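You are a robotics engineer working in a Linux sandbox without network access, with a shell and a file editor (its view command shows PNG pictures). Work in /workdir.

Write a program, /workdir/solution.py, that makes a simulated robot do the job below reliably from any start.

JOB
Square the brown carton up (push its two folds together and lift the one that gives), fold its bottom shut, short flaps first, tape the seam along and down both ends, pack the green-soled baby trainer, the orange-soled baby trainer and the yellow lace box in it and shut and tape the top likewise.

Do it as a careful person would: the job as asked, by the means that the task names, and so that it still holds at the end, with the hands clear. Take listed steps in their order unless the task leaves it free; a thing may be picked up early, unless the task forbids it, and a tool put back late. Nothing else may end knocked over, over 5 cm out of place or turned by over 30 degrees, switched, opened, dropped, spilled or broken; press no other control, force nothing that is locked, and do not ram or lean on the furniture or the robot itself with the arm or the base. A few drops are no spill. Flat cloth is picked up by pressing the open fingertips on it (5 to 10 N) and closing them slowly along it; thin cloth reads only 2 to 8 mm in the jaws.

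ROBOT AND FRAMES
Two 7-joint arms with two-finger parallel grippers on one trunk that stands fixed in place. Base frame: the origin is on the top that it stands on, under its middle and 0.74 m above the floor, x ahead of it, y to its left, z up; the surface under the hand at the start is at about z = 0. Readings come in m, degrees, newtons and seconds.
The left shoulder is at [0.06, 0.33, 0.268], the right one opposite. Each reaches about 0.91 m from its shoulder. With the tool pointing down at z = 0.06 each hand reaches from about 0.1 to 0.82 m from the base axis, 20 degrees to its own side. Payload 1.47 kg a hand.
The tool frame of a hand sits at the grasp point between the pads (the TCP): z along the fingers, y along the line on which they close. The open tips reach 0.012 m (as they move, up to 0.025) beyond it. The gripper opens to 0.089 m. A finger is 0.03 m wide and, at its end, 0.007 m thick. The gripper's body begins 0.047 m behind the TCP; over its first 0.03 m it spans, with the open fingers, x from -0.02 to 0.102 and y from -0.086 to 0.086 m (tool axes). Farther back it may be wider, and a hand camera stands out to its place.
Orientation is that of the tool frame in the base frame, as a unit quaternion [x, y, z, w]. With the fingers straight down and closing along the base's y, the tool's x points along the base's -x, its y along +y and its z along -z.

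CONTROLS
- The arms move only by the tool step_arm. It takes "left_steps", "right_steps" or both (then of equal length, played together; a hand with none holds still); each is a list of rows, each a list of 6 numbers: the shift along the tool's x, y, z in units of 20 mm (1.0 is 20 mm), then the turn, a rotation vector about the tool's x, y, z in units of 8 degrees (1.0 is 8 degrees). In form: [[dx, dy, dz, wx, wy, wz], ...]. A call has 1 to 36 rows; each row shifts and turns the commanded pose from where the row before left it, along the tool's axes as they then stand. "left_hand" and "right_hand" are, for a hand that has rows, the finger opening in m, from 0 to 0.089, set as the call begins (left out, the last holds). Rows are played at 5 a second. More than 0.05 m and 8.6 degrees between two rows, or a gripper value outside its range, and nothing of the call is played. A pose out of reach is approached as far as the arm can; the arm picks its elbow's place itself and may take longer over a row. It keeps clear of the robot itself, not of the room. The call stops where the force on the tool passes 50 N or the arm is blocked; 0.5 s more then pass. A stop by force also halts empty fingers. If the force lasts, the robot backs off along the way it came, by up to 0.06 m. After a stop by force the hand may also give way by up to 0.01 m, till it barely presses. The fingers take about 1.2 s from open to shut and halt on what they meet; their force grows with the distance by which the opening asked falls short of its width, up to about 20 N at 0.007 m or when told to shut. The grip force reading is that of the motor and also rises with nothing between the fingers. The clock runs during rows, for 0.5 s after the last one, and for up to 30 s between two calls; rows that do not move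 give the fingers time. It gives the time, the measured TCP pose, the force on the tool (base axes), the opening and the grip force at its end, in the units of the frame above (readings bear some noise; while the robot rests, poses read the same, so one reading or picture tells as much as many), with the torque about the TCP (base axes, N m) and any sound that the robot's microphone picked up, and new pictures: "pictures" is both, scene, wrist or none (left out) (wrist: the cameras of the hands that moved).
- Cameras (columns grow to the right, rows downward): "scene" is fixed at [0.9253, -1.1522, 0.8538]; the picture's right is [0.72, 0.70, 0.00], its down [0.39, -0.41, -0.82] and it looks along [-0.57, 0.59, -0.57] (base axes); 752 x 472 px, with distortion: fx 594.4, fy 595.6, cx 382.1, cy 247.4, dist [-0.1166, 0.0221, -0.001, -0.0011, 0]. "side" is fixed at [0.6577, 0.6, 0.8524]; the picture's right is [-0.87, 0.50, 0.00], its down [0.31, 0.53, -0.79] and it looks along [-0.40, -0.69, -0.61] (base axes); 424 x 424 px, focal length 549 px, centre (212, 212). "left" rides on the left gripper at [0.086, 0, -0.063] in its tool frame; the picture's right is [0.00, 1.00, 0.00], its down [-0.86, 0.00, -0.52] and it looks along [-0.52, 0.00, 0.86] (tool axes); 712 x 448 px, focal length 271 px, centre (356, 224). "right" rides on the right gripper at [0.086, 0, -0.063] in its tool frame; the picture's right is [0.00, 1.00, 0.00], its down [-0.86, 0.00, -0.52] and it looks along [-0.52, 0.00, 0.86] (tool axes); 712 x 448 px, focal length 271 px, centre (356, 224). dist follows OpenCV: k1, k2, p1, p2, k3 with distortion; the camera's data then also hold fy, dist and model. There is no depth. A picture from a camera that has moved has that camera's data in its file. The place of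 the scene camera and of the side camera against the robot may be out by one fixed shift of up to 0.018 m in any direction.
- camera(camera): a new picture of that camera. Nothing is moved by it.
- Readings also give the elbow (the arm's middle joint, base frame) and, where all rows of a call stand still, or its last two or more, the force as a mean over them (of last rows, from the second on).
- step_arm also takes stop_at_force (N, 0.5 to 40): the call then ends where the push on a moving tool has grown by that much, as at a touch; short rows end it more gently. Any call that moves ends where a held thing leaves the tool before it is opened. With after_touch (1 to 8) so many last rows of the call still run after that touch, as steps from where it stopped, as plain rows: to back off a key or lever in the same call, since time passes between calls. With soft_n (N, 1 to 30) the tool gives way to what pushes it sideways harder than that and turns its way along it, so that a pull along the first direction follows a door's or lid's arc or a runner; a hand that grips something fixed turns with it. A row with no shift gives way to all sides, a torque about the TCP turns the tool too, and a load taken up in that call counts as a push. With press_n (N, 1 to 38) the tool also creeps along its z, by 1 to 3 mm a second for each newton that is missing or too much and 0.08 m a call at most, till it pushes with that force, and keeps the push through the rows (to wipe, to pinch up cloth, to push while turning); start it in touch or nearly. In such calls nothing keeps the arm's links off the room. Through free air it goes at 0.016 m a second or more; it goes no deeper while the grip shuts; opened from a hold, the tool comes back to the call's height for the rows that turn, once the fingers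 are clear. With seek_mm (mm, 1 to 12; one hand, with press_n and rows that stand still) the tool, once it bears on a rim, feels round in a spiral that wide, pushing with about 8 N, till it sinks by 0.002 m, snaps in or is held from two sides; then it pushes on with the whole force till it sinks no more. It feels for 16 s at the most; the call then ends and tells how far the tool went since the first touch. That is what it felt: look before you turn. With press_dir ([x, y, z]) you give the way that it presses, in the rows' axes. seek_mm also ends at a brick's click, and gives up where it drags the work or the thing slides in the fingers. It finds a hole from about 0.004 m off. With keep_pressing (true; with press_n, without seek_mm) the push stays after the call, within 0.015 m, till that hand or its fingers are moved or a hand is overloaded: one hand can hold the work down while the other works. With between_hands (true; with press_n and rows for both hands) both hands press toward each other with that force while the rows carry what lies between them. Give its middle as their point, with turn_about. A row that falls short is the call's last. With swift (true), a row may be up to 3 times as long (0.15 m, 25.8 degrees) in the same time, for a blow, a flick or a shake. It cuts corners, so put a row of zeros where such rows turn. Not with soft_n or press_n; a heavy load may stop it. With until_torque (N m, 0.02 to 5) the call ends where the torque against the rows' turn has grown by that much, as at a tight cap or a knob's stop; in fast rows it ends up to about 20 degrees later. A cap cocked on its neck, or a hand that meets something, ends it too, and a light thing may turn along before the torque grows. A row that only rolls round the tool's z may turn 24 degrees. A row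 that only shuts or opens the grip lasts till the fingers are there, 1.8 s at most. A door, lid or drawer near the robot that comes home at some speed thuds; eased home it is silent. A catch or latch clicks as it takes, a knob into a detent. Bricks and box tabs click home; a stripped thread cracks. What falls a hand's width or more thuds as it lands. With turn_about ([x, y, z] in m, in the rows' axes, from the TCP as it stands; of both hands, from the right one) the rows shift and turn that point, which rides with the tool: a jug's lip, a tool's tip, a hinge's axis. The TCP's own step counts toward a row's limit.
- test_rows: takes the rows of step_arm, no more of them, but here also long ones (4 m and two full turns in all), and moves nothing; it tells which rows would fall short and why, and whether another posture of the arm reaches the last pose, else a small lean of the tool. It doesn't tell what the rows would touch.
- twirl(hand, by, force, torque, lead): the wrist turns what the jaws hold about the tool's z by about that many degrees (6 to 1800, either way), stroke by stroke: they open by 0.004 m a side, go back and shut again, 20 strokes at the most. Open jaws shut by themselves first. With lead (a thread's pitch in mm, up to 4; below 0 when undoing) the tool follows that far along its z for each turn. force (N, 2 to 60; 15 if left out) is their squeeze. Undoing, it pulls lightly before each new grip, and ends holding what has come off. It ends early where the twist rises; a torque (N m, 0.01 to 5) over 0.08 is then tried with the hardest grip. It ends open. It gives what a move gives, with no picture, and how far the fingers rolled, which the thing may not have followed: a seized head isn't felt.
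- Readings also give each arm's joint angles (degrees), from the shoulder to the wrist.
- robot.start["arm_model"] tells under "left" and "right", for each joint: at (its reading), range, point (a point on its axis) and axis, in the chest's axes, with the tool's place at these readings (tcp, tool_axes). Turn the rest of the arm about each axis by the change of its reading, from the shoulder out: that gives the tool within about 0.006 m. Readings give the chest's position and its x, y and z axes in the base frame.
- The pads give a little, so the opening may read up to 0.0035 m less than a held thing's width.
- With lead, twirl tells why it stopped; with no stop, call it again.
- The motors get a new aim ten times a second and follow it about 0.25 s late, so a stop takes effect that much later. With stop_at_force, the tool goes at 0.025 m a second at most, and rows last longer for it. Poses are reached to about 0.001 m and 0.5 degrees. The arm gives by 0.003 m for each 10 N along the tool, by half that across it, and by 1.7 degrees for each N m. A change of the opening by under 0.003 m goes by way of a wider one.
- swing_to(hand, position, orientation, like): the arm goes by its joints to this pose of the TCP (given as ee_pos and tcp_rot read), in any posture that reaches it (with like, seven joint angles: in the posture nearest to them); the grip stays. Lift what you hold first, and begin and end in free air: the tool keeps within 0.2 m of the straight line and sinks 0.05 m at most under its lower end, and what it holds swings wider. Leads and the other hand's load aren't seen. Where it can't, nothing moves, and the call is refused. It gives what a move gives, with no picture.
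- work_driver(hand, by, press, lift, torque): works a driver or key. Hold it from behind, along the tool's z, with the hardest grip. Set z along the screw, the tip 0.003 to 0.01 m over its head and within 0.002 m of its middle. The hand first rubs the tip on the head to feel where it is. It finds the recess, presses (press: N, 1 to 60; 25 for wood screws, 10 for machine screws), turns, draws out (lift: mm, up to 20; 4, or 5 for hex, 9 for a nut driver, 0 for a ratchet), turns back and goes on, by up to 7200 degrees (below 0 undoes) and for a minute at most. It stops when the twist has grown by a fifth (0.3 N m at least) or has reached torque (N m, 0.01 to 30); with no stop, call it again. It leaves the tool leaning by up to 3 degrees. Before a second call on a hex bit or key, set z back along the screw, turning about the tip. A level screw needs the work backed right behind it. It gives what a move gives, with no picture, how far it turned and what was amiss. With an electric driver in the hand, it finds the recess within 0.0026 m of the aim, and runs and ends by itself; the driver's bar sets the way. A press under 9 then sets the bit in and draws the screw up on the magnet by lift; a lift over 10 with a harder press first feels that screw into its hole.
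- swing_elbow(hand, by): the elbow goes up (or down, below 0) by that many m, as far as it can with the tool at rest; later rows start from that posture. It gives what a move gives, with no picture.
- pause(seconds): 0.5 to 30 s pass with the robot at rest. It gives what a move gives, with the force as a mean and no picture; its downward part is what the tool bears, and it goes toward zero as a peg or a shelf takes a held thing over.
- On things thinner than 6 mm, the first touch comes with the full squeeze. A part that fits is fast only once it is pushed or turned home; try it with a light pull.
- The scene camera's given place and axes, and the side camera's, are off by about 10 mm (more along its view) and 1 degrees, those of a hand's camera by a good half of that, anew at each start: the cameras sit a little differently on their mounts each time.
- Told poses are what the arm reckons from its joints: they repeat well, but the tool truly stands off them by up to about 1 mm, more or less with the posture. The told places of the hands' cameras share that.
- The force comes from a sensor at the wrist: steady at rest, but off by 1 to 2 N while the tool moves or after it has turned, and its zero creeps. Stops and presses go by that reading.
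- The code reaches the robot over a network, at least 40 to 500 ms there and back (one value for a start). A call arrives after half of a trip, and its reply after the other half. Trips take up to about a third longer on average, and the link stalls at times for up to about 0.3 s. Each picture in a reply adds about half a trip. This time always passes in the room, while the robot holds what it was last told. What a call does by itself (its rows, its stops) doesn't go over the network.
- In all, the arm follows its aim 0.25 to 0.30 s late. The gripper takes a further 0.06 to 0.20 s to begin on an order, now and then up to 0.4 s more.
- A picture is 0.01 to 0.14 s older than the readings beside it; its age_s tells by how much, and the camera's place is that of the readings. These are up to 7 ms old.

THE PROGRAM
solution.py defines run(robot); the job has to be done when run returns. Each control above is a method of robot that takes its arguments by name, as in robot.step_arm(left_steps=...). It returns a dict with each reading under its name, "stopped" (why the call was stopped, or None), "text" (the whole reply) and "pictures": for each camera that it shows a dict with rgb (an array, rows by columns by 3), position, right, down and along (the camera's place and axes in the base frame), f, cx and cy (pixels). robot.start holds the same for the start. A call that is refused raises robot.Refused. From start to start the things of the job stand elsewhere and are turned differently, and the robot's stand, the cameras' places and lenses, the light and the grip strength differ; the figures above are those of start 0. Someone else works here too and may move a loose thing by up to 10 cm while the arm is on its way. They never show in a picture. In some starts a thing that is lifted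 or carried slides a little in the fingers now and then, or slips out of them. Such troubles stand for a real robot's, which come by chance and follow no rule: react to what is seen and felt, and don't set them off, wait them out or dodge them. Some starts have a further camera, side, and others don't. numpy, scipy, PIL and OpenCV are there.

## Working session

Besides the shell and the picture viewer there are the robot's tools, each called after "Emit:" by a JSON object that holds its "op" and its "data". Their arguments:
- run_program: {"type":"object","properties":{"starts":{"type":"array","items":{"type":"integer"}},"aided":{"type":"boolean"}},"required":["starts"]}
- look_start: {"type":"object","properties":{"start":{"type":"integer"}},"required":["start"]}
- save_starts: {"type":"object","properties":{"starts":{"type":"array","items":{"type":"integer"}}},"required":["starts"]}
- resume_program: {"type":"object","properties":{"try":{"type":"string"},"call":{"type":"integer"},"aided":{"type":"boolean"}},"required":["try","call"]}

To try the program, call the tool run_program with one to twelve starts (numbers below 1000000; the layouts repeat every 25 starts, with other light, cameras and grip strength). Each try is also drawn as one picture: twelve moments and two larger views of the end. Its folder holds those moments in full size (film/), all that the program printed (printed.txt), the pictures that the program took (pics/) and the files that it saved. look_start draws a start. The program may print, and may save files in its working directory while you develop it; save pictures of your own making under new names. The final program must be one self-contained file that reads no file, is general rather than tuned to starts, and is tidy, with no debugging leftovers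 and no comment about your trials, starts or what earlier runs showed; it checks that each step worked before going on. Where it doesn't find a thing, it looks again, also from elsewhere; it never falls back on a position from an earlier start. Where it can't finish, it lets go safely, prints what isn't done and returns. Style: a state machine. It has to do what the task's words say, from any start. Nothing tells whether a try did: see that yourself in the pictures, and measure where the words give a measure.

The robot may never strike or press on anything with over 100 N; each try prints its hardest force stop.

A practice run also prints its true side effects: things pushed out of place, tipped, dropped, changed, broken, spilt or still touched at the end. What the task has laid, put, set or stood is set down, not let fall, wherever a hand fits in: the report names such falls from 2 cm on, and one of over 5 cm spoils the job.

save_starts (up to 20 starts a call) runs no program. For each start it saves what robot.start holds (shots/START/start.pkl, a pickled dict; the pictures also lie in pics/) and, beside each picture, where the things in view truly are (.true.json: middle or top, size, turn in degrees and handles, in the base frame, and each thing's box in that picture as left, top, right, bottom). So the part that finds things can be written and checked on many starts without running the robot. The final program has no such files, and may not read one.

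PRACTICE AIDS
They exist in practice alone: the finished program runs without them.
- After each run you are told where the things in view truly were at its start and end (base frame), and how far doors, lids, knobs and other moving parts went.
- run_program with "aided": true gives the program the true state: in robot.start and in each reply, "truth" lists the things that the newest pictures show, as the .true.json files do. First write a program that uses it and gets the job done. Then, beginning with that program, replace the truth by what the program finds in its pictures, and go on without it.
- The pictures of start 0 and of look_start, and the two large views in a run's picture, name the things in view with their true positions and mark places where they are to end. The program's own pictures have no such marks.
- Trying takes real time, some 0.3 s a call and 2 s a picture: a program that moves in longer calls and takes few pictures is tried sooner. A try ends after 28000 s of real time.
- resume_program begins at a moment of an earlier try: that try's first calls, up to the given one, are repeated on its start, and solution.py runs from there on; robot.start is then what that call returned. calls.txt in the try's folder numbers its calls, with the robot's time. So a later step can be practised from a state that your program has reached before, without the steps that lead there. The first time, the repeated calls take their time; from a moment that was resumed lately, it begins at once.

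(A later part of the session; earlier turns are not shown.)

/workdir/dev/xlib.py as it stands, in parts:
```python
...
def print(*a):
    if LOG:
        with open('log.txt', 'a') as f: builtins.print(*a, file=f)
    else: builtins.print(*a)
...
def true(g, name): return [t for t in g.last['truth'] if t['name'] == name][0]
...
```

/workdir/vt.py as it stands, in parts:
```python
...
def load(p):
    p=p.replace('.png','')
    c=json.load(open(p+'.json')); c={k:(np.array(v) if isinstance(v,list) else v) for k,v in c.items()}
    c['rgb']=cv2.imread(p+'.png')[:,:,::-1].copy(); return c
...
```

```bash
cd /workdir && cat dev/xlib.py
```

```text
import json, pickle, time
import numpy as np
import cv2
from scipy.spatial.transform import Rotation as Rot
np.set_printoptions(precision=4, suppress=True, linewidth=200)
A = np.array
import builtins
def print(*a):
    if LOG:
        with open('log.txt', 'a') as f: builtins.print(*a, file=f)
    else: builtins.print(*a)
LOG = False
def unit(v):
    v = A(v, float); return v / np.linalg.norm(v)
def pose(p=(0, 0, 0), R=None):
    T = np.eye(4); T[:3, 3] = p
    if R is not None: T[:3, :3] = R
    return T
def rot(axis, deg):
    if isinstance(axis, str): axis = np.eye(3)['xyz'.index(axis)]
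    return Rot.from_rotvec(unit(axis) * np.radians(deg)).as_matrix()
def axes(z, x):
    z = unit(z); x = A(x, float); x = unit(x - z * (x @ z))
    return np.column_stack([x, np.cross(z, x), z])
def down(cam_deg):
    return axes([0, 0, -1], [np.cos(np.radians(cam_deg)), np.sin(np.radians(cam_deg)), 0])
def about(point, axis, deg):
    R = rot(axis, deg); p = A(point, float)
    return pose(p - R @ p, R)
inv = np.linalg.inv
def gap(a, b):
    return np.linalg.norm(a[:3, 3] - b[:3, 3]), np.degrees(Rot.from_matrix(a[:3, :3].T @ b[:3, :3]).magnitude())
def blend(a, b, s):
    w = Rot.from_matrix(a[:3, :3].T @ b[:3, :3]).as_rotvec()
    return pose(a[:3, 3] * (1 - s) + b[:3, 3] * s, a[:3, :3] @ Rot.from_rotvec(w * s).as_matrix())
CAM = pose([0.086, 0, -0.063], np.column_stack([[0, 1, 0], unit([-0.8557, 0, -0.5175]), unit([-0.5175, 0, 0.8557])]))
def look_pose(eye, target, up):
    z = unit(A(target, float) - A(eye, float)); d = -A(up, float); d = unit(d - z * (d @ z))
    return pose(eye, np.column_stack([np.cross(d, z), d, z])) @ inv(CAM)
class Kin:
    def __init__(s, m, chest):
        s.q0 = A(m['at']); s.pt = A(m['point']) + chest; s.ax = A([unit(a) for a in m['axis']])
        s.lim = A(m['range'])
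        U, _, V = np.linalg.svd(A(m['tool_axes']).T)
        s.T0 = pose(A(m['tcp']) + chest, U @ V)
        s.K = A([[[0, -a[2], a[1]], [a[2], 0, -a[0]], [-a[1], a[0], 0]] for a in s.ax]); s.KK = s.K @ s.K
    def fk(s, q):
        d = np.radians(A(q) - s.q0); R = np.eye(3); p = np.zeros(3); pts = np.empty((7, 3)); axs = np.empty((7, 3))
        Rs = np.eye(3) + np.sin(d)[:, None, None] * s.K + (1 - np.cos(d))[:, None, None] * s.KK
        for i in range(7):
            pts[i] = R @ s.pt[i] + p; axs[i] = R @ s.ax[i]
            R = R @ Rs[i]; p = pts[i] - R @ s.pt[i]
        return pose(p, R) @ s.T0, pts, axs
    def ik(s, T, q, it=60):
        q = A(q, float)
        for _ in range(it):
            C, pts, axs = s.fk(q)
            e = np.r_[T[:3, 3] - C[:3, 3], 0.3 * Rot.from_matrix(T[:3, :3] @ C[:3, :3].T).as_rotvec()]
            if np.linalg.norm(e) < 3e-4: return q, True
            J = np.vstack([np.cross(axs, C[:3, 3] - pts).T, 0.3 * axs.T])
            for k in range(2):
                dq = np.degrees(J.T @ np.linalg.solve(J @ J.T + 1e-4 * np.eye(6), e))
                bad = ((q <= s.lim[:, 0] + 1) & (dq < 0)) | ((q >= s.lim[:, 1] - 1) & (dq > 0))
                if not bad.any(): break
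                J[:, bad] = 0
            q = np.clip(q + dq * min(1, 20 / (np.abs(dq).max() + 1e-9)), s.lim[:, 0] + 1, s.lim[:, 1] - 1)
        return q, False
class Rig:
    def __init__(s, robot):
        s.r = robot; s.last = robot.start; s.n = 0; s.truth = {}; s.cmd = {h: s.at(h) for h in ('left', 'right')}
        s.note(robot.start)
        global LOG; LOG = True
    def note(s, rep):
        if 'left_ee_pos' in rep: s.last = rep
        for t in rep.get('truth', []) or []: s.truth[t['name']] = t
        return rep
    def at(s, h):
        return pose(s.last[h + '_ee_pos'], Rot.from_quat(s.last[h + '_tcp_rot']).as_matrix())
    def q(s, h): return A(s.last[h + '_joint angles'])
    def F(s, h): return A(s.last[h + '_ft_force'])
    def show(s, tag, hs=('left', 'right')):
        L = s.last
        extra = [l for l in L['text'].split('\n') if not l.startswith(('left_', 'right_', 'chest', 'time', 'hardest press', 'stops so far', 'stopped in')) and 'joints allow' not in l]
        print(f"[{s.n}] {tag} t={L['time']}", *[f"| {h[0]} p={A(L[h+'_ee_pos'])} F={L[h+'_ft_force']} M={L[h+'_torque']} w={L[h+'_width']} g={L[h+'_finger_force']}" for h in hs], 'STOP:' + str(L['stopped']) if L['stopped'] else '', ' / '.join(extra)[:300])
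    def rows(s, cur, path):
        out = []
        for T in path:
            D = inv(cur) @ T
            out.append([float(v) for v in np.r_[D[:3, 3] / 0.02, np.degrees(Rot.from_matrix(D[:3, :3]).as_rotvec()) / 8]])
            cur = T
        return out
    def move(s, left=None, right=None, step=0.03, turn=7.5, lw=None, rw=None, hold=0, tag='', **kw):
        way = {h: ([w] if isinstance(w, np.ndarray) and w.ndim == 2 else list(w)) for h, w in (('left', left), ('right', right)) if w is not None}
        cur = {h: s.cmd[h] for h in way}; path = {h: [] for h in way}
        for i in range(max(len(w) for w in way.values())):
            nxt = {h: w[min(i, len(w) - 1)] for h, w in way.items()}
            n = max(1, *[int(np.ceil(max(gap(cur[h], nxt[h])[0] / step, gap(cur[h], nxt[h])[1] / turn))) for h in way])
            for h in way: path[h] += [blend(cur[h], nxt[h], (k + 1) / n) for k in range(n)]
            cur = nxt
        for h in way: path[h] += [path[h][-1]] * hold
        N = len(next(iter(path.values())))
        for i in range(0, N, 36):
            a = dict(kw)
            if i + 36 < N: a.pop('pictures', None)
            for h in way: a[h + '_steps'] = s.rows(s.cmd[h], path[h][i:i + 36])
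            if lw is not None: a['left_hand'] = lw
            if rw is not None: a['right_hand'] = rw
            rep = s.note(s.r.step_arm(**a)); s.n += 1
            s.show(tag, way)
            bad = rep['stopped'] or 'out of reach' in rep['text']
            for h in way: s.cmd[h] = s.at(h) if bad or 'press_n' in kw or 'soft_n' in kw else path[h][i:i + 36][-1]
            if bad: break
        return rep
    def go(s, h, w, width=None, **kw):
        return s.move(**{h: w, h[0] + 'w': width}, **kw)
    def grip(s, h, w, **kw):
        return s.go(h, s.cmd[h], w, tag='grip', **kw)
    def shift(s, h, d, **kw):
        return s.go(h, pose(d) @ s.cmd[h], **kw)
    def swing(s, h, T, like=None):
        a = dict(hand=h, position=[float(v) for v in T[:3, 3]], orientation=[float(v) for v in Rot.from_matrix(T[:3, :3]).as_quat()])
        if like is not None: a['like'] = [float(v) for v in like]
        rep = s.note(s.r.swing_to(**a)); s.n += 1; s.show('swing', [h]); s.cmd[h] = T; return rep
    def cam(s, c):
        rep = s.note(s.r.camera(camera=c)); s.n += 1
        return rep['pictures'][c]
    def state(s, cams=('scene',)):
        s.truth = {}
        for c in cams: s.cam(c)
        o = []
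        for n, t in s.truth.items():
            if 'now' in t: o.append(f"{''.join(w[0] for w in n.split()[2:])}={t['now']:.0f}")
        print('   TRUTH', *sorted(o), *[f"| {n[:9]} {t.get('centre', t.get('top'))} y{t['yaw']} t{t.get('tilt')}" for n, t in s.truth.items() if n in ('brown carton', 'red tape gun', 'brown carton inside')])
def arm_caps(kin, q):
    T, p, a = kin.fk(q)
    up = unit(p[2] - p[1]); fa = a[4] * np.sign(a[4] @ (p[4] - p[3])); z = T[:3, 2]
    b = p[0] * [1, 1, 0]; a = a * -np.sign(b[1])
    k = p[4] - 0.3425 * fa
    return [(b, p[0], 0.05), (p[0], p[0] + 0.07 * a[1], 0.05), (p[0] + 0.075 * a[1], p[0] + 0.075 * a[1] + 0.11 * up, 0.046),
            (p[0] + 0.07 * a[1] + 0.11 * up, p[0] + 0.15 * up, 0.046), (p[0] + 0.15 * up, p[0] + 0.21 * up, 0.046), (p[0] + 0.21 * up, p[3], 0.046),
            (p[3], p[3] - 0.065 * a[3], 0.046), (p[3] - 0.065 * a[3], k - 0.06 * a[3] + 0.07 * fa, 0.042), (k - 0.06 * a[3] + 0.07 * fa, k + 0.13 * fa, 0.042),
            (k + 0.13 * fa, k + 0.23 * fa, 0.042), (k + 0.23 * fa, k + 0.28 * fa + 0.05 * a[5], 0.04), (k + 0.28 * fa + 0.05 * a[5], p[4] + 0.05 * a[5], 0.04),
            (p[4] + 0.05 * a[5], p[4], 0.042), (p[4], p[6] - 0.085 * z, 0.042), (p[6] - 0.085 * z, p[6] + 0.03 * z, 0.042)]
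def posture(g, h, T, q3=0):
    kin = KINS[h]; s = 1 if h == 'right' else -1
    w = T[:3, 3] - 0.247 * T[:3, 2] - kin.pt[0]
    az = np.degrees(np.arctan2(w[1], w[0])) * s
    best = None
    for q7 in (-120, 0, 120):
        for d3 in (0, -50, 50):
            for q5, q6 in ((0, 40), (90, 40), (-90, 40), (0, -40)):
                q, ok = kin.ik(T, [az - q3 - d3, -15, q3 + d3, 140, q5, q6, q7])
                if not ok: continue
                mid = kin.lim.mean(1); half = (kin.lim[:, 1] - kin.lim[:, 0]) / 2
                c = (((q - mid) / half) ** 4).sum() + ((q[2] - q3) / 100) ** 2
                if best is None or c < best[0]: best = (c, q)
def swing(g, h, T, q3=0):
    q = posture(g, h, T, q3); print('   like', q)
    g.swing(h, T, q); print('   got ', g.q(h))
def model(s):
    return dict(at=[0] * 7, range=[[-175, 175], [-116, 118], [-175, 175], [-3, 181], [-175, 175], [-95, 178], [-175, 175]],
        point=[[x, -0.33 * s, z] for x, z in ((.06, .268), (.06, .268), (.06, .561), (.1125, .561), (.035, .9035), (.035, .9035), (-.041, 1.0005))],
        axis=[[0, 0, s], [0, 1, 0]] * 3 + [[0, 0, s]], tcp=[-.041, -0.33 * s, 1.1504], tool_axes=[[-1, 0, 0], [0, -1, 0], [0, 0, 1]])
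KINS = {'right': Kin(model(1), 0), 'left': Kin(model(-1), 0)}
def pt(T, *p): return (T @ np.r_[A(p).ravel(), 1])[:3]
def up(T, z): return pose([0, 0, z]) @ T
def tip(p, R, d=0.025): return pose(A(p) - d * R[:, 2], R)
def brief(g, tag=''):
    L = g.last; o = []
    th = {t['name']: t for t in L.get('truth', [])}
    for n, t in th.items():
        if 'now' in t and n not in ('brown carton right wall', 'brown carton back wall'): o.append(f"{''.join(w[0] for w in n.split()[2:])}={t['now']:.0f}")
    c = th.get('brown carton')
    f = lambda v, k=1: ','.join(f'{x * k:.1f}' for x in v)
    print(f"[{g.n}] {tag}", *[f"| {h[0]} {f(L[h+'_ee_pos'], 1000)} F {f(L[h+'_ft_force'])}" for h in ('left', 'right')], '|', *sorted(x for x in o if x[-2:] not in ('=0', '-0')), c and f"{c['centre']} y{c['yaw']} t{c['tilt']}", 'STOP' if L['stopped'] else '')
def true(g, name): return [t for t in g.last['truth'] if t['name'] == name][0]
def take_gun(g, G, gx=-0.118, cam=0):
    H = G @ pose([gx, -0.012, 0.034], down(cam))
    g.grip('right', 0.05)
    swing(g, 'right', up(H, 0.25))
    g.go('right', H, hold=2); print(g.q('right'))
    g.grip('right', 0)
    path = []
    for a in range(5, 91, 5):
        p = pt(about([0.151, 0, 0], 'y', a), gx, -0.012, 0.029)
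        path.append(G @ pose(p + [0, 0, 0.005 + 0.002], down(cam)))
    g.go('right', path, step=0.015, hold=3); print(true(g, 'red tape gun'), g.q('right'))
    g.shift('right', [0, 0, 0.05], step=0.01, hold=4, pictures='wrist'); print(true(g, 'red tape gun'))
def gun_pose(roller, travel, lean, L=0.262, off=-0.032):
    """tool pose: roller centre at roller, travel direction, handle leaning toward travel."""
    t = unit(travel); l = np.radians(lean); z = -(np.sin(l) * t + np.cos(l) * A([0, 0, 1.0]))
    gy = -np.cos(l) * t + np.sin(l) * A([0, 0, 1.0])
    y = -gy
    return pose(A(roller) - L * z - off * gy, np.column_stack([np.cross(y, z), y, z]))
def gun_grip(gx=-0.112, beta=60, z=0.030):
    b = np.radians(beta); return pose([gx, -0.012, z], axes([np.sin(b), 0, -np.cos(b)], [np.cos(b), 0, np.sin(b)]))
def gun_at(roller, travel, lean):
    t = unit(travel); l = np.radians(lean); Z = A([0, 0, 1.0])
    x = -(np.sin(l) * t + np.cos(l) * Z); y = -np.cos(l) * t + np.sin(l) * Z
    return pose(roller, np.column_stack([x, y, np.cross(x, y)])) @ pose([-0.139, 0.044, -0.029])
def take2(g, G, H):
    g.grip('right', 0.05)
    swing(g, 'right', up(G @ H, 0.15))
    g.go('right', G @ H, hold=2); print(g.q('right'))
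    g.grip('right', 0)
    g.go('right', [up(G @ about([0.151, 0, 0], 'y', a) @ H, 0.001) for a in range(5, 91, 5)], hold=3); print(true(g, 'red tape gun'), g.q('right'))
    g.shift('right', [0, 0, 0.05], step=0.01, hold=4); print(true(g, 'red tape gun'), pt(g.at('right') @ inv(H), 0, 0, 0.029))
def quiet(g):
    sh = g.show; g.show = lambda *a: sh(*a) if g.last['stopped'] or 'reach' in g.last['text'] or 'sound' in g.last['text'] or 'heard' in g.last['text'] else None
def squeeze_pose(c, s, half, roll, tilt=15):
    """s=+1 left, -1 right; c carton centre; roll about world y of camera from up"""
    t = np.radians(tilt); R = axes([0, -s * np.cos(t), -np.sin(t)], [0, 0, 1])
    T = pose(A([0, s * half, 0]) - 0.021 * R[:, 2] - 0.015 * R[:, 0], R)
    return pose(c, rot('y', roll)) @ T
LIMITS = A([[-175, 175], [-116, 118], [-175, 175], [-3, 181], [-175, 175], [-95, 178], [-175, 175]], float)
def spin(axis, a):
    c, s = np.cos(a), np.sin(a); R = np.zeros(np.shape(a) + (3, 3)); i, j = (axis + 1) % 3, (axis + 2) % 3
    R[..., axis, axis] = 1; R[..., i, i] = R[..., j, j] = c; R[..., j, i] = s; R[..., i, j] = -s
    return R
def chain(link, r, *pts):
    out = []
    for a, b in zip(pts, pts[1:]):
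        n = int(np.ceil(np.linalg.norm(A(a) - b) / (0.9 * r)))
        out += [(link, *(A(a) + (A(b) - a) * k / n), r) for k in range(n)]
    return out + [(link, *pts[-1], r)]
class Arm:
    STEP = A([[0, 0, 0], [0, 0, 0], [0, 0, 0], [.0525, 0, .293], [-.0775, 0, .3425], [0, 0, 0], [-.076, 0, .2469]])
    BALLS = A(chain(0, .052, (0, 0, -.22), (0, 0, 0)) + chain(2, .046, (0, .075, 0), (0, .072, .11), (0, 0, .15), (0, 0, .21)) + chain(3, .046, (.026, 0, .25), (.0525, 0, .293))
              + chain(4, .043, (0, -.065, 0), (-.0775, -.06, .07), (-.0775, 0, .13), (-.0775, 0, .23)) + chain(5, .038, (0, .025, -.088), (0, .05, -.0625), (0, .05, 0))
              + chain(6, .042, (0, 0, 0), (-.076, 0, .012), (-.076, 0, .09))
              + [(7, 0, y, z, r) for y, z, r in ((.015, -.115, .037), (-.015, -.115, .037), (.022, -.075, .032), (-.022, -.075, .032))]
              + [(7, .038, 0, -.095, .024), (7, -.088, 0, -.072, .02), (7, -.06, 0, -.098, .015)])
    def __init__(s, side):
        s.side = side; s.S = A([.06, .33 * side, .268]); s.sign = A([-side, 1] * 3 + [-side], float)
        s.link = s.BALLS[:, 0].astype(int); s.c = s.BALLS[:, 1:4] * [1, -side, 1]; s.r = s.BALLS[:, 4]
        s.pairs = np.nonzero((s.link[:, None] <= 2) & (s.link[None] >= 5) | (s.link[:, None] == 0) & (s.link[None] >= 3) | (s.link[:, None] == 2) & (s.link[None] == 4) & (s.c[None, :, 2] > .15) | (s.link[:, None] == 4) & (s.link[None] == 7))
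    def frames(s, Q):
        Q = np.radians(np.atleast_2d(Q)) * s.sign; R = [np.tile(np.eye(3), (len(Q), 1, 1))]; P = [np.tile(s.S, (len(Q), 1))]
        for i in range(7):
            P.append(P[-1] + R[-1] @ s.STEP[i]); R.append(R[-1] @ spin(1 if i % 2 else 2, Q[:, i]))
        return np.stack(R, 1), np.stack(P, 1)
    def tool(s, q):
        R, P = s.frames(q); return pose(P[0, 7], R[0, 7] * [-1, -1, 1])
    def balls(s, Q):
        R, P = s.frames(Q); return P[:, s.link] + np.einsum('nkij,kj->nki', R[:, s.link], s.c)
    def own(s, B):
        i, j = s.pairs; return (np.linalg.norm(B[:, i] - B[:, j], axis=2) - s.r[i] - s.r[j]).min(1)
    def solve(s, T, rolls=np.arange(-174, 175, 3.0)):
        q7 = np.radians(np.tile(rolls, 2)) * s.sign[6]
        R6 = (T[:3, :3] * [-1, -1, 1]) @ spin(2, -q7); d = T[:3, 3] - R6 @ s.STEP[6] - s.S
        a, b = s.STEP[3], s.STEP[4]
        with np.errstate(invalid='ignore'):
            q4 = np.arctan2(a[0], a[2]) - np.arctan2(b[0], b[2]) + np.arccos(((d * d).sum(1) - a @ a - b @ b) / (2 * np.sqrt((a @ a) * (b @ b))))
            e = spin(1, -q4) @ a + b; m = np.einsum('nji,nj->ni', R6, d)
            q5 = np.arcsin(-m[:, 1] / e[:, 0])
        q5[len(rolls):] = np.pi - q5[len(rolls):]
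        q6 = np.arctan2(e[:, 0] * np.cos(q5), e[:, 2]) - np.arctan2(m[:, 0], m[:, 2])
        R3 = R6 @ spin(1, -q6) @ spin(2, -q5) @ spin(1, -q4)
        Q = np.column_stack([np.arctan2(R3[:, 1, 2], R3[:, 0, 2]), np.arccos(np.clip(R3[:, 2, 2], -1, 1)), np.arctan2(R3[:, 2, 1], -R3[:, 2, 0]), q4, q5, q6, q7])
        Q = np.vstack([Q, Q * [1, -1, 1, 1, 1, 1, 1] + [np.pi, 0, np.pi, 0, 0, 0, 0]])
        Q = (np.degrees(Q) * s.sign + 178) % 360 - 178
        return Q[((Q > LIMITS[:, 0]) & (Q < LIMITS[:, 1])).all(1)]
ARMS = {'left': Arm(1), 'right': Arm(-1)}
def room(B, r, xf=0.33):
    x, y, z = B[..., 0], B[..., 1], B[..., 2]
    leaf = np.maximum(np.maximum((xf + 0.506 * z - x) * 0.892, z - 0.265), np.abs(y + 0.17) - 0.26)
    d = np.minimum(np.minimum(z - 0.02, 0.62 - x), np.minimum(leaf, np.hypot(x, y) - 0.03))
    return (d - r).min(-1)
def options(h, T, xf=0.33):
    a = ARMS[h]; Q = a.solve(T)
    if not len(Q): return Q, Q[:, 0], Q[:, 0], Q[:, 0]
    B = a.balls(Q); k = a.link > 0
    return Q, a.own(B), room(B[:, k], a.r[k], xf), np.minimum(Q - LIMITS[:, 0], LIMITS[:, 1] - Q).min(1)
def best(h, T, near=None, xf=0.33):
    Q, o, w, m = options(h, T, xf)
    if not len(Q): return None
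    c = np.maximum(0, 0.03 - o) ** 2 * 4000 + np.maximum(0, 0.04 - w) ** 2 * 2000 + np.maximum(0, 25 - m) ** 2 / 200 + (Q[:, 2] / 150) ** 2 + (Q[:, 4] / 150) ** 2
    if near is not None: c = c + ((Q - near) ** 2).sum(1) / 3000
    i = c.argmin(); return Q[i].round(0), round(o[i], 3), round(w[i], 3)
def swing(g, h, T, near=None):
    q = best(h, T, near); g.swing(h, T, q[0]); print('   swing', h, *q, 'off', np.abs(g.q(h) - q[0]).max().round(0))
def clamp_pose(c, s, half, roll, tilt=5):
    t = np.radians(tilt); R = axes([0, -s * np.sin(t), -np.cos(t)], [0, s, 0])
    return pose(c, rot('y', roll)) @ pose(A([0, s * half, 0]) - 0.022 * R[:, 2] + 0.015 * R[:, 0], R)
def track(h, path, xf=0.33, show=True):
    st = []
    for T in path:
        Q, o, w, m = options(h, T, xf)
        if not len(Q): print('no ik'); return None
        c = np.maximum(0, 0.06 - o) ** 2 * 4000 + np.maximum(0, 0.03 - w) ** 2 * 2000 + np.maximum(0, 25 - m) ** 2 / 200 + (Q[:, 2] / 200) ** 2 + (Q[:, 4] / 200) ** 2
        if st:
            D = ((Q[:, None] - st[-1][0][None]) ** 2).sum(2) / 500 + st[-1][1]; st.append((Q, c + D.min(1), D.argmin(1), o, w, m))
        else: st.append((Q, c, None, o, w, m))
    i = st[-1][1].argmin(); out = []
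    for Q, c, b, o, w, m in st[::-1]:
        out.append(np.r_[Q[i], o[i], w[i], m[i]]); i = b[i] if b is not None else 0
    out = A(out[::-1])
    if show: print(h[0], *[out[k, :7].round().astype(int) for k in (0, len(out) // 2, -1)], out[:, 7:].min(0).round(3), 'jump', np.abs(np.diff(out[:, :7], axis=0)).max().round())
    return out[:, :7]
def tumble(g, pivot_x, yc, pin, plan, y2=None, squeeze=0.0035):
    def P(s, half, th, roll, px, lift, y=yc, tilt=22):
        return clamp_pose(A([px, y, lift]) + rot('y', th) @ [-pin[0], 0, pin[1]], s, half, roll, tilt)
    both = lambda f: dict(left=f(1), right=f(-1))
    for h, s in (('left', 1), ('right', -1)):
        T = up(P(s, 0.14, 0, 10, pivot_x, 0), 0.04)
        if gap(g.cmd[h], T)[1] > 30: g.grip(h, 0); swing(g, h, T)
        else: g.go(h, T, 0)
    g.move(**both(lambda s: P(s, 0.128, 0, 10, pivot_x, 0)))
    g.move(**both(lambda s: P(s, 0.105, 0, 10, pivot_x, 0)), step=0.002, stop_at_force=4); brief(g, 'touch')
    half = (g.at('left')[1, 3] - P(1, 0, 0, 10, 0, 0)[1, 3] - g.at('right')[1, 3] + P(-1, 0, 0, 10, 0, 0)[1, 3]) / 2; print(half); half -= squeeze
    g.move(**both(lambda s: P(s, half, 0, 10, pivot_x, 0)), hold=2); brief(g, 'squeeze')
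    cur = A([0, 10, pivot_x, 0, yc])
    for nxt in plan:
        nxt = A(nxt); way = [cur + (nxt - cur) * k / 6 for k in range(1, 7)]; cur = nxt
        g.move(**both(lambda s: [P(s, half, *w) for w in way]), step=0.01, turn=4); brief(g, nxt)
        pass
    print(g.q('left'), g.q('right'))
    for k in range(2): g.move(**both(lambda s: P(s, 0.14, *cur)), step=0.003)
    brief(g, 'free'); g.cam('side')
def room(B, r, xf=0.33):
    x, y, z = B[..., 0], B[..., 1], B[..., 2]
    leaf = np.maximum(np.maximum((xf + 0.506 * z - x) * 0.892, z - 0.265), np.abs(y + 0.17) - 0.26)
    leaf = np.where(z - 0.265 > -0.506 * (x - xf - 0.134), np.maximum(leaf, np.hypot(x - xf - 0.134, z - 0.265)), leaf)
    d = np.minimum(np.minimum(np.minimum(z, 0.52 - y), 0.62 - x), np.minimum(leaf, np.hypot(x, y) - 0.02))
    return (d - r).min(-1)
def follow(a, Q, path):
    Q = np.atleast_2d(A(Q, float)); out = []; err = np.zeros(len(Q))
    for T in path:
        for it in range(3):
            R, P = a.frames(Q)
            ax = np.stack([R[:, i + 1, :, 1 if i % 2 else 2] * a.sign[i] for i in range(7)], 1)
            J = np.concatenate([np.cross(ax, P[:, 7:] - P[:, 1:]), 0.3 * ax], 2)
            E = (T[:3, :3] * [-1, -1, 1]) @ R[:, 7].transpose(0, 2, 1)
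            e = np.c_[T[:3, 3] - P[:, 7], 0.15 * (E[:, [2, 0, 1], [1, 2, 0]] - E[:, [1, 2, 0], [2, 0, 1]])]
            Q = Q + np.degrees(J @ np.linalg.solve(J.transpose(0, 2, 1) @ J + 1e-5 * np.eye(6), e[..., None]))[..., 0] * (0.5 if it == 0 else 1)
        err = np.maximum(err, np.linalg.norm(e, axis=1)); out.append(Q)
    return np.stack(out, 1), err
def dense(way, step=0.02, turn=5):
    out = [way[0]]
    for a, b in zip(way, way[1:]):
        n = max(1, int(np.ceil(max(gap(a, b)[0] / step, gap(a, b)[1] / turn)))); out += [blend(a, b, (k + 1) / n) for k in range(n)]
    return out
def plan(h, way, near=None, xf=0.33, Q=None, show=True):
    a = ARMS[h]; path = dense(way)
    if Q is None: Q = a.solve(path[0], np.arange(-170, 171, 6.0))
    if not len(Q): print('no ik'); return None
    Q, err = follow(a, Q, path); n, m = Q.shape[:2]; B = a.balls(Q.reshape(-1, 7)); k = a.link > 0
    o = a.own(B).reshape(n, m).min(1); w = room(B[:, k], a.r[k], xf).reshape(n, m).min(1)
    lim = np.minimum(Q - LIMITS[:, 0], LIMITS[:, 1] - Q).min((1, 2)); jump = np.abs(np.diff(Q, axis=1, prepend=Q[:, :1])).max((1, 2))
    c = np.maximum(0, 0.07 - o) ** 2 * 4000 + np.maximum(0, 0.03 - w) ** 2 * 3000 + np.maximum(0, 25 - lim) ** 2 / 100 + ((Q[:, :, 2] / 200) ** 2 + (Q[:, :, 4] / 200) ** 2).mean(1) + (jump / 25) ** 2 + (err > 0.01) * 100
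    if near is not None: c = c + ((Q[:, 0] - near) ** 2).sum(1) / 30000
    i = c.argmin()
    if show: print('  ', h[0], *[Q[i, k].round().astype(int) for k in (0, -1)], f'own {o[i]:.3f} room {w[i]:.3f} lim {lim[i]:.0f} jump {jump[i]:.0f} cost {c[i]:.1f}')
    return Q[i]
def start(g, h, way, **kw):
    Q = plan(h, way, g.q(h), **kw); g.swing(h, way[0], Q[0])
def tumble(g, pivot_x, yc, pin, steps, r0=-15, squeeze=0.0035, w=0.02):
    def P(s, half, th, roll, px, lift, y=yc, tilt=20):
        return clamp_pose(A([px, y, lift]) + rot('y', th) @ [-pin[0], 0, pin[1]], s, half, roll, tilt)
    both = lambda f: dict(left=f(1), right=f(-1))
    for h, s in (('left', 1), ('right', -1)):
        g.grip(h, w); start(g, h, [up(P(s, 0.135, 0, r0, pivot_x, 0), 0.06), P(s, 0.135, 0, r0, pivot_x, 0)] + [P(s, 0.114, *k) for k in steps] + [P(s, 0.135, *steps[-1])])
    g.move(**both(lambda s: P(s, 0.128, 0, r0, pivot_x, 0)))
    g.move(**both(lambda s: P(s, 0.105, 0, r0, pivot_x, 0)), step=0.002, stop_at_force=4); brief(g, 'touch')
    half = (g.at('left')[1, 3] - P(1, 0, 0, 10, 0, 0)[1, 3] - g.at('right')[1, 3] + P(-1, 0, 0, 10, 0, 0)[1, 3]) / 2; print(half); half -= squeeze
    g.move(**both(lambda s: P(s, half, 0, r0, pivot_x, 0)), hold=2); brief(g, 'squeeze')
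    cur = A([0, r0, pivot_x, 0, yc])
    for nxt in steps:
        nxt = A(nxt); way = [cur + (nxt - cur) * k / 6 for k in range(1, 7)]; cur = nxt
        g.move(**both(lambda s: [P(s, half, *w) for w in way]), step=0.01, turn=4); brief(g, nxt)
    print(g.q('left'), g.q('right'))
    for k in range(2): g.move(**both(lambda s: P(s, 0.135, *cur)), step=0.003)
    brief(g, 'free'); g.cam('side')
```

```bash
cd /workdir && for e in e4 e5 e11 e13 e14; do echo "--- $e"; cat dev/$e.py; done; ls runs; tail -15 runs/024_start9/calls.txt | cut -c1-200; cat runs/024_start9/log.txt | cut -c1-250
```

```text
--- e4
def run(robot):
    g = Rig(robot)
    C = pose([0.243, -0.01, 0], rot('z', -90))
    LA = C @ tip([-0.125, 0, 0.0005], down(180), 0.024)
    g.go('left', pose([0.24, 0.1, 0.2], down(0)), 0.03)
    g.go('left', up(LA, 0.2)); print(g.q('left'))
    g.go('left', up(LA, 0.01))
    g.go('left', LA, step=0.003)
    RB = lambda a, d=0: C @ tip([0.11 + 0.15 * np.cos(np.radians(a)) + 0.015 + d, 0, 0.15 * np.sin(np.radians(a)) - 0.004], down(0), 0.024)
    g.grip('right', 0.03)
    swing(g, 'right', up(RB(2, 0.06), 0.3))
    g.go('right', RB(2, 0.06))
    g.go('right', RB(2, 0.004), step=0.01)
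    g.show = lambda *a: None
    g.cam('side'); g.cam('left')
    ang = lambda: [t['now'] for t in g.last['truth'] if t['name'] == 'brown carton left wall'][0]
    for k in range(14):
        d = - k * 0.003
        g.go('right', RB(2, d), hold=2); brief(g, ang())
        if g.F('right')[1] < -38 or ang() > 8: break
    for a in [2.5, 3, 3.5, 4, 5, 6, 8, 10, 13, 16, 20, 25, 30]:
        g.go('right', RB(a, d), step=0.004, hold=4); brief(g, (a, ang()))
        if g.F('right')[1] < -45: break
    g.cam('left'); g.cam('right')
--- e5
def run(robot):
    g = Rig(robot)
    sh = g.show; g.show = lambda *a: sh(*a) if g.last['stopped'] or 'reach' in g.last['text'] else None
    C = pose([0.246, -0.07, 0], rot('z', -90))
    LA = C @ tip([-0.125, 0, 0.001], down(180), 0.024)
    B = lambda a: A([0.11 + 0.15 * np.cos(np.radians(a)), 0, 0.15 * np.sin(np.radians(a)) - 0.012])
    RB = lambda a, d=0: C @ about(B(a), 'y', max(0, a - 90) * 0) @ tip(B(a) + [0.015 + d, 0, 0], down(0), 0.024)
    g.cam('side'); g.cam('left')
    ang = lambda: true(g, 'brown carton left wall')['now']
    g.move(left=LA, right=RB(31, 0.0), step=0.005); brief(g, 'pushed')
    a0 = 30
    for top in (60, 90, 105, 120):
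        if top == 90:
            L = C @ tip([-0.118, 0, 0.005], rot('y', -45) @ down(90))
            g.go('left', [pose([0, 0.05, 0]) @ LA, pose([0, 0.08, 0.2]) @ LA, pose([0, 0.03, 0.17]) @ L], 0)
            g.go('left', [pose([0, 0.01, 0.01]) @ L, L]); print(g.q('left'))
        g.go('right', [RB(a, 0.002) for a in np.linspace(a0, top, 12)], step=0.005, hold=5); brief(g, top)
        g.cam('side'); g.cam('left')
        for a in range(top, top - 60, -5):
            g.go('right', RB(a, 0.006), step=0.005); 
            if ang() > a + 3: break
        brief(g, 'released')
        g.note(robot.pause(seconds=10)); brief(g, 'later'); a0 = ang() - 3
    g.cam('side')
--- e11
def run(robot):
    g = Rig(robot); quiet(g); g.cam('side')
    g.shift('left', [0.03, 0, 0.2])
    y = -0.02
    tumble(g, 0.248 + 0.121, -0.104, (0.115, 0.132), [(2, -13, 0.33, 0.008, y), (30, 15, 0.3, 0.008, y), (65, 50, 0.18, 0.008, y), (67, 50, 0.18, 0, y), (90, 30, 0.14, 0, y)])
--- e13
def run(robot):
    g = Rig(robot); quiet(g); g.cam('side')
    C = pose([0.221, -0.0205, 0.164], rot('z', -3.6))
    def S(s, a, r=0.055, off=0.004):
        a = np.radians(a); p = A([0, s * (0.11 - r * np.sin(a) + off * np.cos(a)), r * np.cos(a) + off * np.sin(a)])
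        return clamp_pose(pt(C, p), s, 0, 8, 12)
    both = lambda f: dict(left=f(1), right=f(-1))
    g.move(**both(lambda s: up(g.cmd['left' if s > 0 else 'right'], 0.15)))
    for h, s in (('left', 1), ('right', -1)): start(g, h, [S(s, 0, 0.12, 0.015), S(s, 0, 0.055, 0.015), S(s, 50), S(s, 130)])
    g.move(**both(lambda s: S(s, 0, 0.055, 0.015)))
    a0 = 0
    for top in (30, 60, 90, 105, 130):
        g.move(**both(lambda s: [S(s, a) for a in np.arange(a0, top + 1, 5)]), hold=3); brief(g, top)
        g.move(**both(lambda s: [S(s, a) for a in np.arange(top, max(top - 81, -6), -5)]), hold=3); brief(g, 'released'); a0 = max(top - 80, -5); g.cam('side')
    g.note(robot.pause(seconds=20)); brief(g, 'later')
--- e14
def run(robot):
    g = Rig(robot); quiet(g); g.cam('side')
    C = pose([0.2225, -0.021, 0.168], rot('z', -3.3))
    def L(s, a, r=0.055, off=0.004):
        a = np.radians(a); p = A([s * (0.075 - r * np.sin(a) + off * np.cos(a)), s * 0.02, r * np.cos(a) + off * np.sin(a)])
        R = rot('y', s * 10) @ axes([0, -s * 0.45, -0.89], [0, s, 0])
        return C @ pose(p - 0.0245 * R[:, 2] - 0.013 * R[:, 0] + [s * 0.007, 0, 0], R)
    both = lambda f: dict(left=f(1), right=f(-1))
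    g.move(**both(lambda s: pose([0, s * 0.05, 0.08]) @ g.cmd['left' if s > 0 else 'right']), lw=0, rw=0)
    for h, s in (('left', 1), ('right', -1)): start(g, h, [pose([0, s * .05, 0]) @ L(s, 0, 0.12, 0.015), L(s, 0, 0.055, 0.015), L(s, 50), L(s, 85)])
    g.move(**both(lambda s: [L(s, 0, 0.1, 0.018), L(s, 0, 0.055, 0.018)]))
    for a0 in (0, 30, 55):
        g.move(**both(lambda s: [L(s, a) for a in np.arange(a0, a0 + 31, 5)]), hold=1); brief(g, a0 + 30)
    g.cam('side')
    g.move(**both(lambda s: [L(s, a) for a in np.arange(80, 10, -10)] + [pose([0, s * .12, 0]) @ L(s, 0, 0.13)])); brief(g, 'released'); g.cam('side')
    G = pose([0.241, -0.545, 0], rot('z', 13)); H = gun_grip()
    way = [up(G @ H, 0.15), G @ H] + [up(G @ about([0.151, 0, 0], 'y', a) @ H, 0.001) for a in range(5, 91, 5)]; way.append(up(way[-1], 0.1))
    g.grip('right', 0.05); swing(g, 'right', pose([0.3, -0.45, 0.35], down(0))); start(g, 'right', way); g.go('right', way[1], hold=1); g.grip('right', 0); g.go('right', way[2:]); print(g.q('right'))
    K = lambda z: C @ tip([0, 0.07, 0.004 + z + 0.005], axes([0, -0.35, -0.94], [0, 1, 0]), 0.012)
    g.grip('left', 0.089); start(g, 'left', [K(0.1), K(0)]); g.go('left', K(0.02), step=0.005); brief(g); g.go('left', K(0.0), step=0.003); brief(g); g.cam('side')
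003_start9
004_start9
005_start9
006_start9
007_start9
008_start9
009_start9
010_start9
011_start9
012_start9
013_start9
014_start9
015_start9
016_start9
017_start9
018_start9
019_start9
020_start9
021_start9
022_start9
023_start9
024_start9
139 348.3 s step_arm
140 348.5 s camera
141 351.9 s step_arm
142 352.2 s camera
143 354.1 s step_arm
144 362.8 s swing_to
145 365.8 s swing_to
146 367.9 s step_arm
147 369.5 s step_arm
148 374.7 s step_arm
149 376.9 s step_arm
150 379.0 s swing_to
151 383.0 s step_arm
152 385.2 s step_arm
153 385.5 s camera
   l [  49    6  -23  101 -148  -74  -74] [  55    5  -18  122 -142  -52  -77] own 0.085 room 0.082 lim 21 jump 4 cost 0.8
   r [128 -44 -17 139 145 -66  34] [124 -35 -35 148 133 -42  30] own 0.088 room 0.029 lim 29 jump 3 cost 0.6
[6] 30 | l 288.8,-4.1,245.2 F 6.2,0.6,0.3 | r 156.8,-36.9,245.0 F -6.8,-1.1,1.4 | bbf=24 btf=1 fbf=25 ftf=1 lbf=87 lw=88 rbf=87 [0.145, -0.018, 0.122] y-90.0 t90 
[7] 60 | l 266.9,-3.6,229.1 F 4.2,1.1,4.5 | r 179.4,-37.0,228.7 F -5.0,-0.7,4.6 | bbf=51 btf=1 fbf=52 ftf=1 lbf=88 lw=88 rbf=88 [0.146, -0.018, 0.121] y-90.0 t90 
[8] 85 | l 255.4,-3.7,206.9 F 0.1,0.6,5.6 | r 189.4,-37.2,207.2 F -0.6,-0.3,5.9 | bbf=79 btf=1 fbf=78 ftf=1 lbf=89 lw=88 rbf=89 [0.145, -0.018, 0.121] y-90.0 t90 
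[10] released | l 313.6,113.9,325.6 F -0.2,-0.2,-0.7 | r 130.8,-155.3,325.4 F -0.8,0.5,0.1 | bbf=40 btf=1 fbf=40 ftf=1 lbf=88 lw=88 rbf=88 [0.145, -0.019, 0.122] y-90.0 t90 
   swing right [-27. -41.   1. 132.   0.  89. -27.] 0.14 0.154 off 0.0
   r [-29 -95 -86 152 -32  76 -74] [ 27  11 -50  86 -10 111 -39] own 0.090 room 0.021 lim 20 jump 6 cost 1.2
[ 21.1   9.8 -43.3  86.  -11.2 111.  -38.1]
   l [   6  -17   30  123 -151  -63  -68] [   8  -12   31  136 -148  -46  -75] own 0.103 room 0.116 lim 24 jump 4 cost 0.8
[20]  | l 226.9,52.2,210.8 F -0.1,0.8,6.2 | r 420.8,-515.7,364.4 F -1.2,0.3,-4.2 | bbf=46 btf=1 fbf=56 ftf=1 lbf=88 lw=88 rbf=88 [0.145, -0.019, 0.121] y-90.0 t90 
[21]  | l 228.1,51.2,193.9 F 0.6,-2.5,12.2 | r 420.8,-515.7,364.4 F -0.8,0.6,-3.7 | bbf=69 btf=1 fbf=75 ftf=1 lbf=89 lw=89 rbf=89 [0.144, -0.018, 0.122] y-90.0 t90 
```

```bash
cd /workdir && ./last 0.8 3 >/dev/null; ls runs/024_start9/pics runs/024_start9; python3 - <<'E'
import json
t=json.load(open('shots/9/pics/000_scene.true.json'))
for x in t['things']: print(x)
E
```

```text
runs/024_start9:
calls.txt
film
film.png
log.txt
pics
printed.txt
solution.py

runs/024_start9/pics:
174_side.json
174_side.png
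175_side.json
175_side.png
184_side.json
184_side.png
186_side.json
186_side.png
199_side.json
199_side.png
{'name': 'brown carton', 'centre': [0.239, -0.058, 0.002], 'size': [0.22, 0.091, 0.004], 'yaw': -88.0, 'tilt': 0, 'foot_top_z': [0.0, 0.004], 'box': [297, 325, 354, 340]}
{'name': 'green-soled baby trainer', 'centre': [0.224, 0.294, 0.029], 'size': [0.053, 0.148, 0.058], 'yaw': -66.0, 'tilt': 0, 'foot_top_z': [0.0, 0.058]}
{'name': 'brown carton inside', 'top': [0.199, -0.059, 0.079], 'size': [0.208, 0.138], 'yaw': -88.0}
{'name': 'orange-soled baby trainer', 'centre': [0.247, 0.154, 0.029], 'size': [0.053, 0.148, 0.058], 'yaw': 67.0, 'tilt': 0, 'foot_top_z': [0.0, 0.058], 'box': [251, 338, 306, 388]}
{'name': 'yellow lace box', 'centre': [0.06, 0.138, 0.013], 'size': [0.09, 0.04, 0.026], 'yaw': -124.0, 'tilt': 0, 'foot_top_z': [0.0, 0.026], 'box': [413, 373, 452, 390]}
{'name': 'leaflet', 'centre': [0.474, -0.144, 0.133], 'size': [0.42, 0.193, 0.265], 'yaw': -93.0, 'tilt': 0, 'foot_top_z': [0.0, 0.265], 'box': [99, 33, 333, 320]}
{'name': 'notebook', 'centre': [0.501, 0.295, 0.007], 'size': [0.155, 0.21, 0.013], 'yaw': -10.0, 'tilt': 0, 'foot_top_z': [0.0, 0.013], 'box': [73, 371, 179, 504]}
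{'name': 'brown carton back top flap', 'centre': [0.327, -0.206, 0.011], 'handles': [[0.356, -0.205, 0.011]], 'moves': 'turns', 'axis': [-0.03, 1.0, 0.0], 'pivot': [0.289, -0.207, 0.011], 'now': 0.0, 'shut_open': [90.0, 0.0], 'box': [286, 172, 361, 255]}
{'name': 'brown carton front top flap', 'centre': [0.322, -0.056, 0.002], 'handles': [[0.352, -0.055, 0.002]], 'moves': 'turns', 'axis': [0.03, -1.0, 0.0], 'pivot': [0.284, -0.057, 0.002], 'now': 0.0, 'shut_open': [90.0, 0.0], 'box': [253, 247, 327, 326]}
{'name': 'brown carton left top flap', 'centre': [0.318, -0.021, 0.008], 'handles': [[0.347, -0.02, 0.008]], 'moves': 'turns', 'axis': [-0.03, 1.0, -0.03], 'pivot': [0.279, -0.022, 0.008], 'now': 0.0, 'shut_open': [90.0, 0.0], 'box': [255, 249, 328, 325]}
{'name': 'brown carton right top flap', 'centre': [0.324, -0.241, 0.004], 'handles': [[0.354, -0.24, 0.004]], 'moves': 'turns', 'axis': [0.03, -1.0, 0.03], 'pivot': [0.286, -0.242, 0.004], 'now': -0.0, 'shut_open': [90.0, 0.0]}
{'name': 'brown carton back wall', 'centre': [0.243, -0.208, 0.011], 'moves': 'turns', 'axis': [-1.0, -0.03, 0.0], 'pivot': [0.246, -0.318, 0.009], 'now': 178.0, 'shut_open': [90.0, 0.0], 'box': [326, 177, 408, 266]}
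{'name': 'brown carton left wall', 'centre': [0.238, -0.023, 0.008], 'moves': 'turns', 'axis': [-1.0, -0.03, 0.0], 'pivot': [0.24, -0.098, 0.009], 'now': 2.0, 'shut_open': [90.0, 0.0], 'box': [299, 256, 377, 338]}
{'name': 'brown carton right wall', 'centre': [0.244, -0.243, 0.004], 'moves': 'turns', 'axis': [-1.0, -0.03, 0.0], 'pivot': [0.242, -0.168, 0.004], 'now': 2.0, 'shut_open': [90.0, 0.0]}
{'name': 'brown carton back bottom flap', 'centre': [0.159, -0.21, 0.011], 'handles': [[0.13, -0.247, 0.011]], 'moves': 'turns', 'axis': [0.03, -1.0, 0.0], 'pivot': [0.197, -0.209, 0.011], 'now': 0.0, 'shut_open': [90.0, 0.0], 'box': [379, 186, 446, 274]}
{'name': 'brown carton front bottom flap', 'centre': [0.155, -0.061, 0.002], 'handles': [[0.124, -0.026, 0.002]], 'moves': 'turns', 'axis': [-0.03, 1.0, 0.0], 'pivot': [0.193, -0.06, 0.002], 'now': 0.0, 'shut_open': [90.0, 0.0], 'box': [353, 249, 430, 349]}
```

View /workdir/runs/024_start9/film.png

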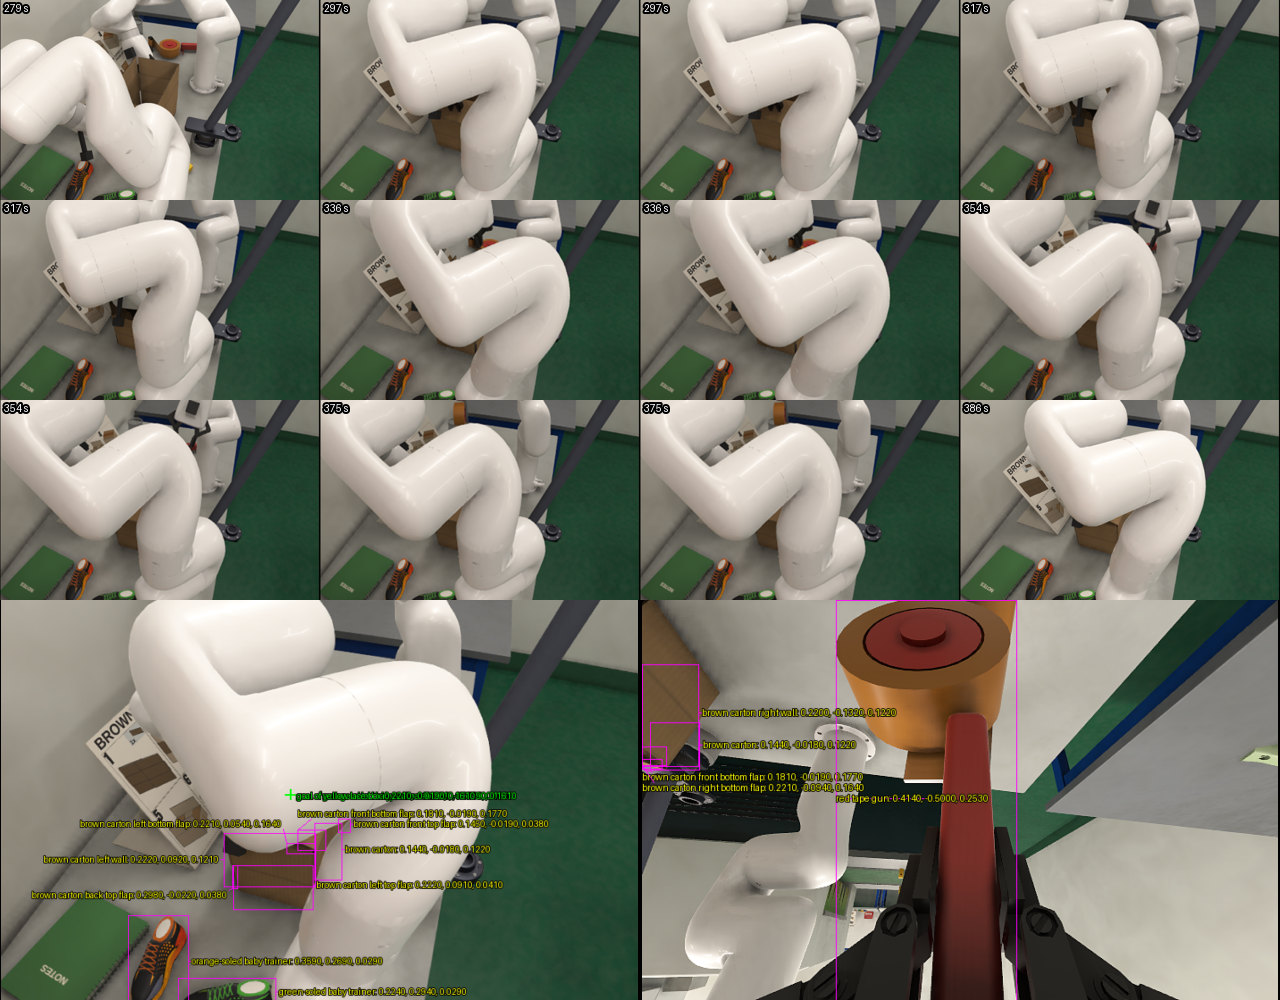

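```bash
cd /workdir && python3 - <<'E'
import json,glob
names=set()
for f in glob.glob('shots/9/pics/*.true.json'):
    t=json.load(open(f))
    for x in t['things']:
        if 'tape' in x['name'] or 'seam' in x['name']: print(f,x)
    print([k for k in t if k!='things'])
E
cat dev/e8.py dev/e9.py; ls runs/016_start9/pics runs/017_start9/pics; cat runs/024_start9/printed.txt
```

```text
['time_s']
['time_s']
['time_s']
['time_s']
def run(robot):
    g = Rig(robot)
    G = pose([0.241, -0.545, 0], rot('z', 13)); H = gun_grip()
    g.go('right', pose([0.3, -0.45, 0.33], down(180)), pictures='both')
    take2(g, G, H)
    L = tip([0.24, 0.035, 0.012], axes([0, -0.6, -0.8], [1, 0, 0]))
    g.go('left', [pose([0.24, 0.1, 0.2], down(0)), up(L, 0.15), up(L, 0.01)], 0)
    g.go('left', up(L, -0.01), step=0.002, stop_at_force=5)
    g.shift('left', [0, 0, -0.004])
    g.go('right', gun_at([0.25, -0.35, 0.15], [0, -1, 0], 10) @ H); print(g.q('right'))
    g.go('right', gun_at([0.245, -0.11, 0.035], [0, -1, 0], 10) @ H, hold=4, pictures='wrist'); print(g.q('right'))
    g.cam('left')
    g.shift('right', [0, 0, -0.03], step=0.002, stop_at_force=4)
    g.shift('right', [0, 0, -0.003], hold=4)
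    g.shift('right', [0, 0, -0.003], hold=4); g.cam('left')
    for k in range(2):
        g.shift('right', [0, -0.03, 0], step=0.005, hold=3); g.cam('left')
    g.shift('right', [0, 0, 0.03], step=0.005, hold=3, pictures='wrist'); g.cam('left')
def run(robot):
    g = Rig(robot); H = gun_grip(); sh = g.show; g.show = lambda *a: sh(*a) if a[0] or 'reach' in g.last['text'] else None
    def test(p, t, lean):
        g.go('right', gun_at(A(p) + [0, 0, 0.03], t, lean) @ H)
        g.go('right', gun_at(p, t, lean) @ H, hold=2); print(lean, g.q('right'))
        g.shift('right', [0, 0, -0.03], step=0.002, stop_at_force=4)
        g.shift('right', [0, 0, -0.004], hold=8, tag='press')
        g.shift('right', 0.04 * A(t), step=0.004, hold=3, tag='drag'); g.cam('left')
        g.shift('right', [0, 0, 0.03], step=0.005, hold=3, tag='up'); g.cam('left')
    for lean in (50, -20, -38):
        test([0.245, -0.13 if lean > 0 else -0.25, 0.035], [0, -1, 0], lean)
    g.shift('left', [0, 0.05, 0.05])
    g.go('left', tip([0.25, 0.13, 0.09], axes([0, -0.5, -0.8], [1, 0, 0])))
    g.go('right', gun_at([0.245, -0.2, 0.1], [0, -1, 0], 10) @ H)
    g.go('right', gun_at([0.245, -0.1, 0.1], [-1, 0, 0], 5) @ H)
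    test([0.235, -0.023, 0.035], [-1, 0, 0], 10)
runs/016_start9/pics:
014_right.json
014_right.png
014_scene.json
014_scene.png
029_right.json
029_right.png
030_left.json
030_left.png
035_left.json
035_left.png
038_left.json
038_left.png
040_left.json
040_left.png
041_right.json
041_right.png
043_left.json
043_left.png

runs/017_start9/pics:
042_right.json
042_right.png
051_left.json
051_left.png
053_left.json
053_left.png
061_left.json
061_left.png
064_left.json
064_left.png
072_left.json
072_left.png
074_left.json
074_left.png
087_left.json
087_left.png
089_left.json
089_left.png
```

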